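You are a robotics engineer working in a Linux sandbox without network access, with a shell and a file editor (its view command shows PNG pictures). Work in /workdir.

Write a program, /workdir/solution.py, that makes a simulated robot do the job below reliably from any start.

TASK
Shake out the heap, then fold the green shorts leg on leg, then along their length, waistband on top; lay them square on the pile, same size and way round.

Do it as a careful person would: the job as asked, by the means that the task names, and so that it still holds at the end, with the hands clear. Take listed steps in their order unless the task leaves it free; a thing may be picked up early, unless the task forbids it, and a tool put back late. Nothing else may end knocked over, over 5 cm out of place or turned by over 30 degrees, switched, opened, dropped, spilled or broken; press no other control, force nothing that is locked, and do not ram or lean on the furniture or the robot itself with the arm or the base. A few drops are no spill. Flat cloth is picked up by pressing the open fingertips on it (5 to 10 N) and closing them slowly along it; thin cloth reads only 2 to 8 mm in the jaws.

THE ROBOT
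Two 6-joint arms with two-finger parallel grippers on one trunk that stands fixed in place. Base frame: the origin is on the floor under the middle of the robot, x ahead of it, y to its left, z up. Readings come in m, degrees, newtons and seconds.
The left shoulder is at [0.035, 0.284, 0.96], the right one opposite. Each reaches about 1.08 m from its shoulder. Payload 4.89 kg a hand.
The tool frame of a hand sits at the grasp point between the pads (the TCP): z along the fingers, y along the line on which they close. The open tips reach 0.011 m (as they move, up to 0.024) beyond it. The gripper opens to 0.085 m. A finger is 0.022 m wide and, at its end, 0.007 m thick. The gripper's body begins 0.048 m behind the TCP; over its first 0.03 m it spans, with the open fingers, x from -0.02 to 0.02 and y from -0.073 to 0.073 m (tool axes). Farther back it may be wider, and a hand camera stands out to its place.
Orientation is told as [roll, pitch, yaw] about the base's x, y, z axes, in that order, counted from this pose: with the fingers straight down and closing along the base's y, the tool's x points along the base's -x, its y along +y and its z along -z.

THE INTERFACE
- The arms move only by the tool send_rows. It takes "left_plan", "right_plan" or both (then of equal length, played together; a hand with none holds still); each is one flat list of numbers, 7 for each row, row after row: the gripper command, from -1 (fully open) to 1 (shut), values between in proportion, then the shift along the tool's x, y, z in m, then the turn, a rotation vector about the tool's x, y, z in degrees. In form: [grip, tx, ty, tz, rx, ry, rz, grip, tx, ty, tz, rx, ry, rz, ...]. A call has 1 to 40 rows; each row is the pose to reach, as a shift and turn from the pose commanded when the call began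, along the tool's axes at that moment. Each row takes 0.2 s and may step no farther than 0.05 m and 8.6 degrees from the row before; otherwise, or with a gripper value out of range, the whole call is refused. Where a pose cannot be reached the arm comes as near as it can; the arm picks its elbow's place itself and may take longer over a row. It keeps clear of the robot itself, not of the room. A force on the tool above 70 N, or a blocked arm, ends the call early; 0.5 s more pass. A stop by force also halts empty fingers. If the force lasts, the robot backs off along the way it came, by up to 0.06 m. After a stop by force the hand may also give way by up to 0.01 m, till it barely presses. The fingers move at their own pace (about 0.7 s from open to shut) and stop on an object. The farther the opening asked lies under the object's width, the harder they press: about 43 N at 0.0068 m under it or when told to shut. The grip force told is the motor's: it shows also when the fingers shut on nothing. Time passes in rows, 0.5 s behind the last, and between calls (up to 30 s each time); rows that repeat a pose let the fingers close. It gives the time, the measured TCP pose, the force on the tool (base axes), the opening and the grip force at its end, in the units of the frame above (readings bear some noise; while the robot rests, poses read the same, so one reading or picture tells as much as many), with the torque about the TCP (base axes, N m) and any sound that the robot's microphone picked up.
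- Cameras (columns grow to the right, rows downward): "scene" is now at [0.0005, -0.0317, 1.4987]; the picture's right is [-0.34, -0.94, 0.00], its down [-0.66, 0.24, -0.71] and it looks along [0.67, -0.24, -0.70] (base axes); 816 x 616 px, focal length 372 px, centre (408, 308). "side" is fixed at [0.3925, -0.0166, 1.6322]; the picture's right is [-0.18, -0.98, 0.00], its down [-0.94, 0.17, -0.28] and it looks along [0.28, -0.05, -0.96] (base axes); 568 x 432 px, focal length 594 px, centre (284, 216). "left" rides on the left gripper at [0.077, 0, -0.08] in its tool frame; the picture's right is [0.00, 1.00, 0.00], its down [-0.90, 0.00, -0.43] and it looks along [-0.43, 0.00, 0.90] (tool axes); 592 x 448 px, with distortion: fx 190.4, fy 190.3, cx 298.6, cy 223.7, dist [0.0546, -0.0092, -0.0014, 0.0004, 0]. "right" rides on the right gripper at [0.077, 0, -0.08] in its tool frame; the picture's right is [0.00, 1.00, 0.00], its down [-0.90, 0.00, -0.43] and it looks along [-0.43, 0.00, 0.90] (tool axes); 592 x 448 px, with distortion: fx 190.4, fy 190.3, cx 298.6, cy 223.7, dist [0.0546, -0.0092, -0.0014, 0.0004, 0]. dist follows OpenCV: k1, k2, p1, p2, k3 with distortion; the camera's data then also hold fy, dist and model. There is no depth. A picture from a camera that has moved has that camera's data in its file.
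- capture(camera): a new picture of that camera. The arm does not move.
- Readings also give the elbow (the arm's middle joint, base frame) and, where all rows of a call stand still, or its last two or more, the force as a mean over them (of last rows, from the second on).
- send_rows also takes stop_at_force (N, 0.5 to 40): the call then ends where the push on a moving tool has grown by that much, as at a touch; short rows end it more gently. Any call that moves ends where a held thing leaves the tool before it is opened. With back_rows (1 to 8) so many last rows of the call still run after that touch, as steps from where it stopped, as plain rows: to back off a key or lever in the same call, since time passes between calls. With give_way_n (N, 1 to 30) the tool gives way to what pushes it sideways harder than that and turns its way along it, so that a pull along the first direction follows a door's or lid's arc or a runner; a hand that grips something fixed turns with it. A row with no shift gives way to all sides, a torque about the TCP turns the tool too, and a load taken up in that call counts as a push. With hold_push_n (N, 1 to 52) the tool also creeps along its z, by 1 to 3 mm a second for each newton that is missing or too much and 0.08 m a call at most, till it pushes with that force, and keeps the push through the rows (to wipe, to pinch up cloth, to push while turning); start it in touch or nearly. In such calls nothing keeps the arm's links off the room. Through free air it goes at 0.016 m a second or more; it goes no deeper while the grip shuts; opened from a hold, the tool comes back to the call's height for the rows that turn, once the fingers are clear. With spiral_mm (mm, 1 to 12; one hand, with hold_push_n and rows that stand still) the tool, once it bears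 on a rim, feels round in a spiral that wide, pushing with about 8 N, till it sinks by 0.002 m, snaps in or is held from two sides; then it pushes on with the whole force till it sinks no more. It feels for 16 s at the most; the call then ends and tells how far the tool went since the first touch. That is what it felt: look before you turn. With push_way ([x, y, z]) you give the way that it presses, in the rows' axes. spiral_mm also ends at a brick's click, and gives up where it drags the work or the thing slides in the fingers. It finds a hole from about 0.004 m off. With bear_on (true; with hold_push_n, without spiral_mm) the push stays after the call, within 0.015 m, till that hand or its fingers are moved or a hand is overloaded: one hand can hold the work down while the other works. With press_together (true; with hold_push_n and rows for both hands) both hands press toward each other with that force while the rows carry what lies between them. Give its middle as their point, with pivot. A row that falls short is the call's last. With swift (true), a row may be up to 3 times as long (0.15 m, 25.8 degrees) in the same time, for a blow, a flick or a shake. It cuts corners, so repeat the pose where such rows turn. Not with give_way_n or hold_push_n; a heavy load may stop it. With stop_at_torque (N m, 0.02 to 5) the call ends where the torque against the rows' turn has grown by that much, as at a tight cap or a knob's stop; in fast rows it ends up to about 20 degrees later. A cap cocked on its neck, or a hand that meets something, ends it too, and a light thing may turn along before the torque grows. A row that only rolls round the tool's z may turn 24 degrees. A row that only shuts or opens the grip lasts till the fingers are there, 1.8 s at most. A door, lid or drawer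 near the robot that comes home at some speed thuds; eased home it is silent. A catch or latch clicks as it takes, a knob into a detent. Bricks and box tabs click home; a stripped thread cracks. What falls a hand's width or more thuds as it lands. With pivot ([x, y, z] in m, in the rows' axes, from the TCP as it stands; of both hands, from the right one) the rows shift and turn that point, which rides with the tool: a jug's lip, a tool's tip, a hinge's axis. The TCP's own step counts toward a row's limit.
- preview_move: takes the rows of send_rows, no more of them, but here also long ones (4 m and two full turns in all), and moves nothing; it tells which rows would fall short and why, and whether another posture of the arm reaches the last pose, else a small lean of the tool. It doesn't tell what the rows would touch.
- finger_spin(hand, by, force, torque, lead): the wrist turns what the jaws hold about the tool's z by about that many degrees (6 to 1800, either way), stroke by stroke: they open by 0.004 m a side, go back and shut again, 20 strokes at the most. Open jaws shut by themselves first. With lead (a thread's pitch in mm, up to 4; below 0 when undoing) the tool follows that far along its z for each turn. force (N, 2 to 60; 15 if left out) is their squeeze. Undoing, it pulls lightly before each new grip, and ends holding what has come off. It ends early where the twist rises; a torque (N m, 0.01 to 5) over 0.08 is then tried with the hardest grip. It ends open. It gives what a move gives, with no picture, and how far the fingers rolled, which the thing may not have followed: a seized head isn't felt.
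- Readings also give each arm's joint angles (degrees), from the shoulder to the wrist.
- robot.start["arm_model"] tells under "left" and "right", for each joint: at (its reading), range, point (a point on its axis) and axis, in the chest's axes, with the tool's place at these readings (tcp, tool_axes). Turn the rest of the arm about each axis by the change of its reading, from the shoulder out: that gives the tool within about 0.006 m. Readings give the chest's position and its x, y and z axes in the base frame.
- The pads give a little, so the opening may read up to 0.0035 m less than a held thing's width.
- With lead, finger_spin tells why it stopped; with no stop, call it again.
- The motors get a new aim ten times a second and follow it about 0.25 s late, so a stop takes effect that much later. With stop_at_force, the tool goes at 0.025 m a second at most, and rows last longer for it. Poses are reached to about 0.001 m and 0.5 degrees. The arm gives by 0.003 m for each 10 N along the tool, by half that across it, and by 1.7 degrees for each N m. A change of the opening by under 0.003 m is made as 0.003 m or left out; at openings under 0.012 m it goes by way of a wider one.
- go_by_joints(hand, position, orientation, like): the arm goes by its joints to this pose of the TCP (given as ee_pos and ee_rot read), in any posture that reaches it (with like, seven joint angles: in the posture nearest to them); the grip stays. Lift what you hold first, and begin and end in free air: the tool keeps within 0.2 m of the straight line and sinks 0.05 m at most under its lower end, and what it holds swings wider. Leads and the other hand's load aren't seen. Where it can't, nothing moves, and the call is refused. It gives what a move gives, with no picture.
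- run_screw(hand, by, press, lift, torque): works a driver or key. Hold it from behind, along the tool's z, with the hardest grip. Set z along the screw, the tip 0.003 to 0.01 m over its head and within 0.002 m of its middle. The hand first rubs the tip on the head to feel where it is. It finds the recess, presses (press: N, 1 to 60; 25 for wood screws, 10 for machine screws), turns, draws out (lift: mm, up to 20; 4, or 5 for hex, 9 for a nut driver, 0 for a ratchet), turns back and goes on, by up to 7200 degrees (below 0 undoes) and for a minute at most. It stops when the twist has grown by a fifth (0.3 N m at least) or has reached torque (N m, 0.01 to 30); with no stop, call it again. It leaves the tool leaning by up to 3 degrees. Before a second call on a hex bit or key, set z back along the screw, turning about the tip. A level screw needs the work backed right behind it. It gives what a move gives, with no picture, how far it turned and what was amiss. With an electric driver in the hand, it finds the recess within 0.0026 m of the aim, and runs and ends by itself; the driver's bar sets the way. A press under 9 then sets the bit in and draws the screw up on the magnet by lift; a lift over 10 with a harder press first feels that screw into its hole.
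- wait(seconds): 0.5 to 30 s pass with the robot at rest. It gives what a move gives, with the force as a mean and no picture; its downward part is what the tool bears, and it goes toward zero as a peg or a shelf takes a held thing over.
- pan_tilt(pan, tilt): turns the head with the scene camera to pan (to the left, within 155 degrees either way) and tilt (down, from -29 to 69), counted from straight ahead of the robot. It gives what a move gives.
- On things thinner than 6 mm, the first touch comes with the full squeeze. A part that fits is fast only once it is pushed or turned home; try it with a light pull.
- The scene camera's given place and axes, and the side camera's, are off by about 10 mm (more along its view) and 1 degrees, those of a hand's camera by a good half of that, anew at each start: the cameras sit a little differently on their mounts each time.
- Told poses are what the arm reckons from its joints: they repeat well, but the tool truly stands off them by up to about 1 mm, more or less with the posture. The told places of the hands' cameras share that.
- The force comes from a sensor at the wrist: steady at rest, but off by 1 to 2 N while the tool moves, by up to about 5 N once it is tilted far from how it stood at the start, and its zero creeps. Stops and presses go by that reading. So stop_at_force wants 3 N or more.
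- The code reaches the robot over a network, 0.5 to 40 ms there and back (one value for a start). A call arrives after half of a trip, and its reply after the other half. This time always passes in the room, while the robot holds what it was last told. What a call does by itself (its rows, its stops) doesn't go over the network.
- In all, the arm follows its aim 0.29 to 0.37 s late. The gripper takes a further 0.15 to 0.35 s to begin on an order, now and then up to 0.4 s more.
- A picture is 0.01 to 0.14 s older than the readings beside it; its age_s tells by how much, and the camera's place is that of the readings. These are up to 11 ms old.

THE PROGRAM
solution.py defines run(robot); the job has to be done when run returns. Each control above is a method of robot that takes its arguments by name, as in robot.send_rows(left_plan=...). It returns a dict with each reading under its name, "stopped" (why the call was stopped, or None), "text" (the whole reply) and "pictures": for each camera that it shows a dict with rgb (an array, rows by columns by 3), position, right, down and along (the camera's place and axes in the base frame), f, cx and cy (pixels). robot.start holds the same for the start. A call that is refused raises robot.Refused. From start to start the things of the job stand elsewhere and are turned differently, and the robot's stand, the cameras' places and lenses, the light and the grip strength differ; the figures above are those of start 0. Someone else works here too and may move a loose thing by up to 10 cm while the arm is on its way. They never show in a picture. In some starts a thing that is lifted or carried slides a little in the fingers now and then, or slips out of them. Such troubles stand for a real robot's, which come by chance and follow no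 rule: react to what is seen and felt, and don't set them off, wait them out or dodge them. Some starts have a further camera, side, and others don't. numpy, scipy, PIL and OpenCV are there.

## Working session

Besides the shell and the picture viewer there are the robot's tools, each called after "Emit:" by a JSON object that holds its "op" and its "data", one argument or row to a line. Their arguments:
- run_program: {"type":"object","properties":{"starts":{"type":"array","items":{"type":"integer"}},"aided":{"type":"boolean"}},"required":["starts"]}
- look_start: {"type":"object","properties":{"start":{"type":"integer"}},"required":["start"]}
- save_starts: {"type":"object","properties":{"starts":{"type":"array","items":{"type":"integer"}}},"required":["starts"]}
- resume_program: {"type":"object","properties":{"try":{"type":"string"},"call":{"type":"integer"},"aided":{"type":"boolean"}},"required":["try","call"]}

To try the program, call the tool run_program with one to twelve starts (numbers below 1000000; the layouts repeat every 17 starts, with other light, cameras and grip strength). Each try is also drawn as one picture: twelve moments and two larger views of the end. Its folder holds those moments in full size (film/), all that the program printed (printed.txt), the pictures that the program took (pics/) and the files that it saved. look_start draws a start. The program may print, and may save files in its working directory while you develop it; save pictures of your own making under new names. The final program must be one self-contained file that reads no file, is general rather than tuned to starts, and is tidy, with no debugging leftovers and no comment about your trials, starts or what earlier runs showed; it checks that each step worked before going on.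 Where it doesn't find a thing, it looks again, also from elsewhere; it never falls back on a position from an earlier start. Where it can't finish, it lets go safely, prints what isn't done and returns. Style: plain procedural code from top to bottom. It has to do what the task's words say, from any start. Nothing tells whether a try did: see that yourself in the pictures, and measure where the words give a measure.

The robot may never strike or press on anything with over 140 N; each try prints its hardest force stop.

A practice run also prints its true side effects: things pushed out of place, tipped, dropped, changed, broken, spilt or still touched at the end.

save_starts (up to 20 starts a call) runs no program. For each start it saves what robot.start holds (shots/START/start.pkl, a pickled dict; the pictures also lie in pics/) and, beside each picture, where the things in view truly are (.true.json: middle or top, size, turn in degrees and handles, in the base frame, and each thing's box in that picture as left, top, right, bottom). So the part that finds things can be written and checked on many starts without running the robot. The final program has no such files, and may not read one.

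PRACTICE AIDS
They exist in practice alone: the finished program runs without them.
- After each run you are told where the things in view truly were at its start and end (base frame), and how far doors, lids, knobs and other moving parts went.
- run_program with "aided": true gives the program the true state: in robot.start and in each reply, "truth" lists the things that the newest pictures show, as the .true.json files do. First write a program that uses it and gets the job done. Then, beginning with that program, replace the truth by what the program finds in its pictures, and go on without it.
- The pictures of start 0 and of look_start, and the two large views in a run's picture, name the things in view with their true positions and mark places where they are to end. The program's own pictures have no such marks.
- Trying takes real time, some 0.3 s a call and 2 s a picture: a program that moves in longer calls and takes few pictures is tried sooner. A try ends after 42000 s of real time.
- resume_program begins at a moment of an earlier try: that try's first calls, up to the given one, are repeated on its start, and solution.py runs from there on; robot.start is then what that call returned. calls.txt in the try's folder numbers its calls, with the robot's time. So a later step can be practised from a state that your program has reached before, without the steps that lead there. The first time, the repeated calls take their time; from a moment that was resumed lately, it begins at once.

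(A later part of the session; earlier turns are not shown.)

Emit:
{"op": "run_program", "data": {
  "starts": [1,2,3,6,7,10,12,13,14,15,16,4],
  "aided": true
}}

```text
start 1: the program ran to its end; ended at 71 s after 38 calls; force stops 0; side effects: shorts board was pushed out of place; picture: runs/013_start1/film.png
truly, at the start (base frame, m): green hiking shorts middle [0.767, 0.003, 0.773], its own corners (two of the hem, then the upper outer ends) [[0.72, 0.015, 0.741], [0.721, -0.102, 0.741], [0.829, -0.121, 0.745], [0.861, 0.027, 0.743]], the middle of its top edge [0.785, -0.074, 0.741], 19% lying open; folded green shorts middle [0.671, 0.523, 0.773], turned -104.0 degrees; folded green shorts middle [0.671, 0.534, 0.757], turned -107.0 degrees; pile board middle [0.676, 0.528, 0.744], turned -105.0 degrees
truly, at the end (base frame, m): green hiking shorts middle [0.767, 0.003, 0.773], its own corners (two of the hem, then the upper outer ends) [[0.72, 0.015, 0.741], [0.721, -0.102, 0.741], [0.829, -0.121, 0.745], [0.861, 0.027, 0.743]], the middle of its top edge [0.785, -0.074, 0.741], 19% lying open
Not done: too many tries

start 2: the program ran to its end; ended at 65 s after 31 calls; force stops 0; side effects: shorts board was pushed out of place; picture: runs/013_start2/film.png
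truly, at the start (base frame, m): green hiking shorts middle [0.792, -0.047, 0.773], its own corners (two of the hem, then the upper outer ends) [[0.751, -0.021, 0.741], [0.713, -0.132, 0.741], [0.809, -0.185, 0.745], [0.888, -0.057, 0.743]], the middle of its top edge [0.783, -0.127, 0.741], 19% lying open; folded green shorts middle [0.751, 0.352, 0.773], turned -97.0 degrees; folded green shorts middle [0.744, 0.359, 0.757], turned -99.0 degrees; pile board middle [0.755, 0.357, 0.744], turned -98.0 degrees
truly, at the end (base frame, m): green hiking shorts middle [0.792, -0.047, 0.773], its own corners (two of the hem, then the upper outer ends) [[0.751, -0.021, 0.741], [0.713, -0.132, 0.741], [0.809, -0.185, 0.745], [0.888, -0.057, 0.743]], the middle of its top edge [0.783, -0.127, 0.741], 19% lying open
Not done: too many tries

start 3: the program ran to its end; ended at 78 s after 38 calls; force stops 0; side effects: shorts board was pushed out of place; picture: runs/013_start3/film.png
truly, at the start (base frame, m): green hiking shorts middle [0.692, -0.054, 0.773], its own corners (two of the hem, then the upper outer ends) [[0.652, -0.026, 0.741], [0.611, -0.136, 0.741], [0.705, -0.192, 0.745], [0.788, -0.066, 0.743]], the middle of its top edge [0.681, -0.133, 0.741], 19% lying open; folded green shorts middle [0.663, 0.394, 0.773], turned -78.0 degrees; folded green shorts middle [0.657, 0.399, 0.757], turned -80.0 degrees; pile board middle [0.665, 0.4, 0.744], turned -79.0 degrees
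truly, at the end (base frame, m): green hiking shorts middle [0.692, -0.054, 0.773], its own corners (two of the hem, then the upper outer ends) [[0.652, -0.026, 0.741], [0.611, -0.136, 0.741], [0.705, -0.192, 0.745], [0.788, -0.066, 0.743]], the middle of its top edge [0.681, -0.133, 0.741], 19% lying open
Not done: too many tries

start 6: the program ran to its end; ended at 63 s after 32 calls; force stops 0; side effects: none; picture: runs/013_start6/film.png
truly, at the start (base frame, m): green hiking shorts middle [0.702, 0.03, 0.773], its own corners (two of the hem, then the upper outer ends) [[0.656, 0.047, 0.741], [0.645, -0.07, 0.741], [0.751, -0.1, 0.745], [0.798, 0.044, 0.743]], the middle of its top edge [0.712, -0.049, 0.741], 19% lying open
truly, at the end (base frame, m): green hiking shorts middle [0.702, 0.03, 0.773], its own corners (two of the hem, then the upper outer ends) [[0.656, 0.047, 0.741], [0.645, -0.07, 0.741], [0.751, -0.1, 0.745], [0.798, 0.044, 0.743]], the middle of its top edge [0.712, -0.049, 0.741], 19% lying open
Not done: too many tries

start 7: the program ran to its end; ended at 71 s after 38 calls; force stops 0; side effects: shorts board was pushed out of place; picture: runs/013_start7/film.png
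truly, at the start (base frame, m): green hiking shorts middle [0.694, 0.039, 0.773], its own corners (two of the hem, then the upper outer ends) [[0.646, 0.038, 0.741], [0.679, -0.075, 0.741], [0.788, -0.062, 0.745], [0.778, 0.088, 0.743]], the middle of its top edge [0.733, -0.03, 0.741], 19% lying open; folded green shorts middle [0.672, 0.459, 0.773], turned -71.0 degrees; folded green shorts middle [0.66, 0.469, 0.757], turned -74.0 degrees; pile board middle [0.674, 0.466, 0.744], turned -72.0 degrees
truly, at the end (base frame, m): green hiking shorts middle [0.694, 0.039, 0.773], its own corners (two of the hem, then the upper outer ends) [[0.646, 0.038, 0.741], [0.679, -0.075, 0.741], [0.788, -0.062, 0.745], [0.778, 0.088, 0.743]], the middle of its top edge [0.733, -0.03, 0.741], 19% lying open
Not done: too many tries

start 10: the program ran to its end; ended at 122 s after 57 calls; force stops 0; side effects: none; picture: runs/013_start10/film.png
truly, at the start (base frame, m): green hiking shorts middle [0.449, -0.303, 0.773], its own corners (two of the hem, then the upper outer ends) [[0.41, -0.275, 0.741], [0.367, -0.385, 0.741], [0.461, -0.442, 0.745], [0.545, -0.316, 0.743]], the middle of its top edge [0.438, -0.382, 0.741], 19% lying open; folded green shorts middle [0.414, 0.241, 0.773], turned -78.0 degrees; pile board middle [0.416, 0.247, 0.744], turned -79.0 degrees; folded green shorts middle [0.409, 0.246, 0.757], turned -81.0 degrees
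truly, at the end (base frame, m): green hiking shorts middle [0.449, -0.303, 0.773], its own corners (two of the hem, then the upper outer ends) [[0.41, -0.275, 0.741], [0.367, -0.385, 0.741], [0.461, -0.442, 0.745], [0.545, -0.316, 0.743]], the middle of its top edge [0.438, -0.382, 0.741], 19% lying open; folded green shorts middle [0.414, 0.243, 0.773], turned -78.0 degrees; folded green shorts middle [0.409, 0.248, 0.757], turned -81.0 degrees; pile board middle [0.417, 0.249, 0.744], turned -80.0 degrees

start 12: the program ran to its end; ended at 110 s after 51 calls; force stops 0; side effects: none; picture: runs/013_start12/film.png
truly, at the start (base frame, m): green hiking shorts middle [0.569, -0.062, 0.773], its own corners (two of the hem, then the upper outer ends) [[0.544, -0.021, 0.741], [0.462, -0.105, 0.741], [0.526, -0.194, 0.745], [0.652, -0.111, 0.743]], the middle of its top edge [0.528, -0.13, 0.741], 18% lying open
truly, at the end (base frame, m): green hiking shorts middle [0.569, -0.062, 0.773], its own corners (two of the hem, then the upper outer ends) [[0.544, -0.021, 0.741], [0.462, -0.105, 0.741], [0.526, -0.194, 0.745], [0.652, -0.111, 0.743]], the middle of its top edge [0.528, -0.13, 0.741], 18% lying open; folded green shorts middle [0.964, 0.333, 0.773], turned -117.0 degrees; folded green shorts middle [0.962, 0.347, 0.757], turned -119.0 degrees; pile board middle [0.97, 0.336, 0.744], turned -118.0 degrees

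start 13: the program ran to its end; ended at 61 s after 32 calls; force stops 0; side effects: none; picture: runs/013_start13/film.png
truly, at the start (base frame, m): green hiking shorts middle [0.573, 0.204, 0.773], its own corners (two of the hem, then the upper outer ends) [[0.525, 0.194, 0.741], [0.578, 0.089, 0.741], [0.684, 0.121, 0.745], [0.646, 0.267, 0.743]], the middle of its top edge [0.624, 0.143, 0.741], 19% lying open; folded green shorts middle [0.489, 0.74, 0.773], turned -98.0 degrees; folded green shorts middle [0.483, 0.748, 0.757], turned -101.0 degrees; pile board middle [0.493, 0.744, 0.744], turned -99.0 degrees
truly, at the end (base frame, m): green hiking shorts middle [0.573, 0.204, 0.773], its own corners (two of the hem, then the upper outer ends) [[0.525, 0.194, 0.741], [0.578, 0.089, 0.741], [0.684, 0.121, 0.745], [0.646, 0.267, 0.743]], the middle of its top edge [0.624, 0.143, 0.741], 19% lying open
Not done: too many tries

start 14: the program ran to its end; ended at 72 s after 38 calls; force stops 0; side effects: shorts board was pushed out of place; picture: runs/013_start14/film.png
truly, at the start (base frame, m): green hiking shorts middle [0.802, 0.126, 0.773], its own corners (two of the hem, then the upper outer ends) [[0.757, 0.144, 0.741], [0.743, 0.027, 0.741], [0.849, -0.004, 0.745], [0.898, 0.138, 0.743]], the middle of its top edge [0.811, 0.047, 0.741], 19% lying open; folded green shorts middle [0.793, 0.517, 0.773], turned -81.0 degrees; folded green shorts middle [0.787, 0.52, 0.757], turned -84.0 degrees; pile board middle [0.796, 0.523, 0.744], turned -82.0 degrees
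truly, at the end (base frame, m): green hiking shorts middle [0.802, 0.126, 0.773], its own corners (two of the hem, then the upper outer ends) [[0.757, 0.144, 0.741], [0.743, 0.027, 0.741], [0.849, -0.004, 0.745], [0.898, 0.138, 0.743]], the middle of its top edge [0.811, 0.047, 0.741], 19% lying open
Not done: too many tries

start 15: the program ran to its end; ended at 73 s after 38 calls; force stops 0; side effects: shorts board was pushed out of place; picture: runs/013_start15/film.png
truly, at the start (base frame, m): green hiking shorts middle [0.523, 0.044, 0.773], its own corners (two of the hem, then the upper outer ends) [[0.475, 0.044, 0.741], [0.503, -0.07, 0.741], [0.613, -0.063, 0.745], [0.609, 0.088, 0.743]], the middle of its top edge [0.559, -0.028, 0.741], 19% lying open; folded green shorts middle [0.542, 0.548, 0.773], turned -65.0 degrees; folded green shorts middle [0.525, 0.561, 0.757], turned -67.0 degrees; pile board middle [0.544, 0.554, 0.744], turned -66.0 degrees
truly, at the end (base frame, m): green hiking shorts middle [0.523, 0.044, 0.773], its own corners (two of the hem, then the upper outer ends) [[0.475, 0.044, 0.741], [0.503, -0.07, 0.741], [0.613, -0.063, 0.745], [0.609, 0.088, 0.743]], the middle of its top edge [0.559, -0.028, 0.741], 19% lying open
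Not done: too many tries

start 16: the program ran to its end; ended at 72 s after 38 calls; force stops 0; side effects: shorts board was pushed out of place; picture: runs/013_start16/film.png
truly, at the start (base frame, m): green hiking shorts middle [0.781, 0.09, 0.773], its own corners (two of the hem, then the upper outer ends) [[0.741, 0.118, 0.741], [0.699, 0.008, 0.741], [0.793, -0.049, 0.745], [0.877, 0.077, 0.743]], the middle of its top edge [0.77, 0.011, 0.741], 19% lying open; folded green shorts middle [0.754, 0.522, 0.773], turned -98.0 degrees; folded green shorts middle [0.749, 0.53, 0.757], turned -100.0 degrees; pile board middle [0.759, 0.526, 0.744], turned -99.0 degrees
truly, at the end (base frame, m): green hiking shorts middle [0.781, 0.09, 0.773], its own corners (two of the hem, then the upper outer ends) [[0.741, 0.118, 0.741], [0.699, 0.008, 0.741], [0.793, -0.049, 0.745], [0.877, 0.077, 0.743]], the middle of its top edge [0.77, 0.011, 0.741], 19% lying open
Not done: too many tries

start 4: the program ran to its end; ended at 62 s after 32 calls; force stops 0; side effects: none; picture: runs/013_start4/film.png
truly, at the start (base frame, m): green hiking shorts middle [0.499, -0.086, 0.773], its own corners (two of the hem, then the upper outer ends) [[0.451, -0.086, 0.741], [0.48, -0.2, 0.741], [0.589, -0.192, 0.745], [0.585, -0.041, 0.743]], the middle of its top edge [0.536, -0.157, 0.741], 19% lying open
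truly, at the end (base frame, m): green hiking shorts middle [0.499, -0.086, 0.773], its own corners (two of the hem, then the upper outer ends) [[0.451, -0.086, 0.741], [0.48, -0.2, 0.741], [0.589, -0.192, 0.745], [0.585, -0.041, 0.743]], the middle of its top edge [0.536, -0.157, 0.741], 19% lying open
Not done: too many tries
```

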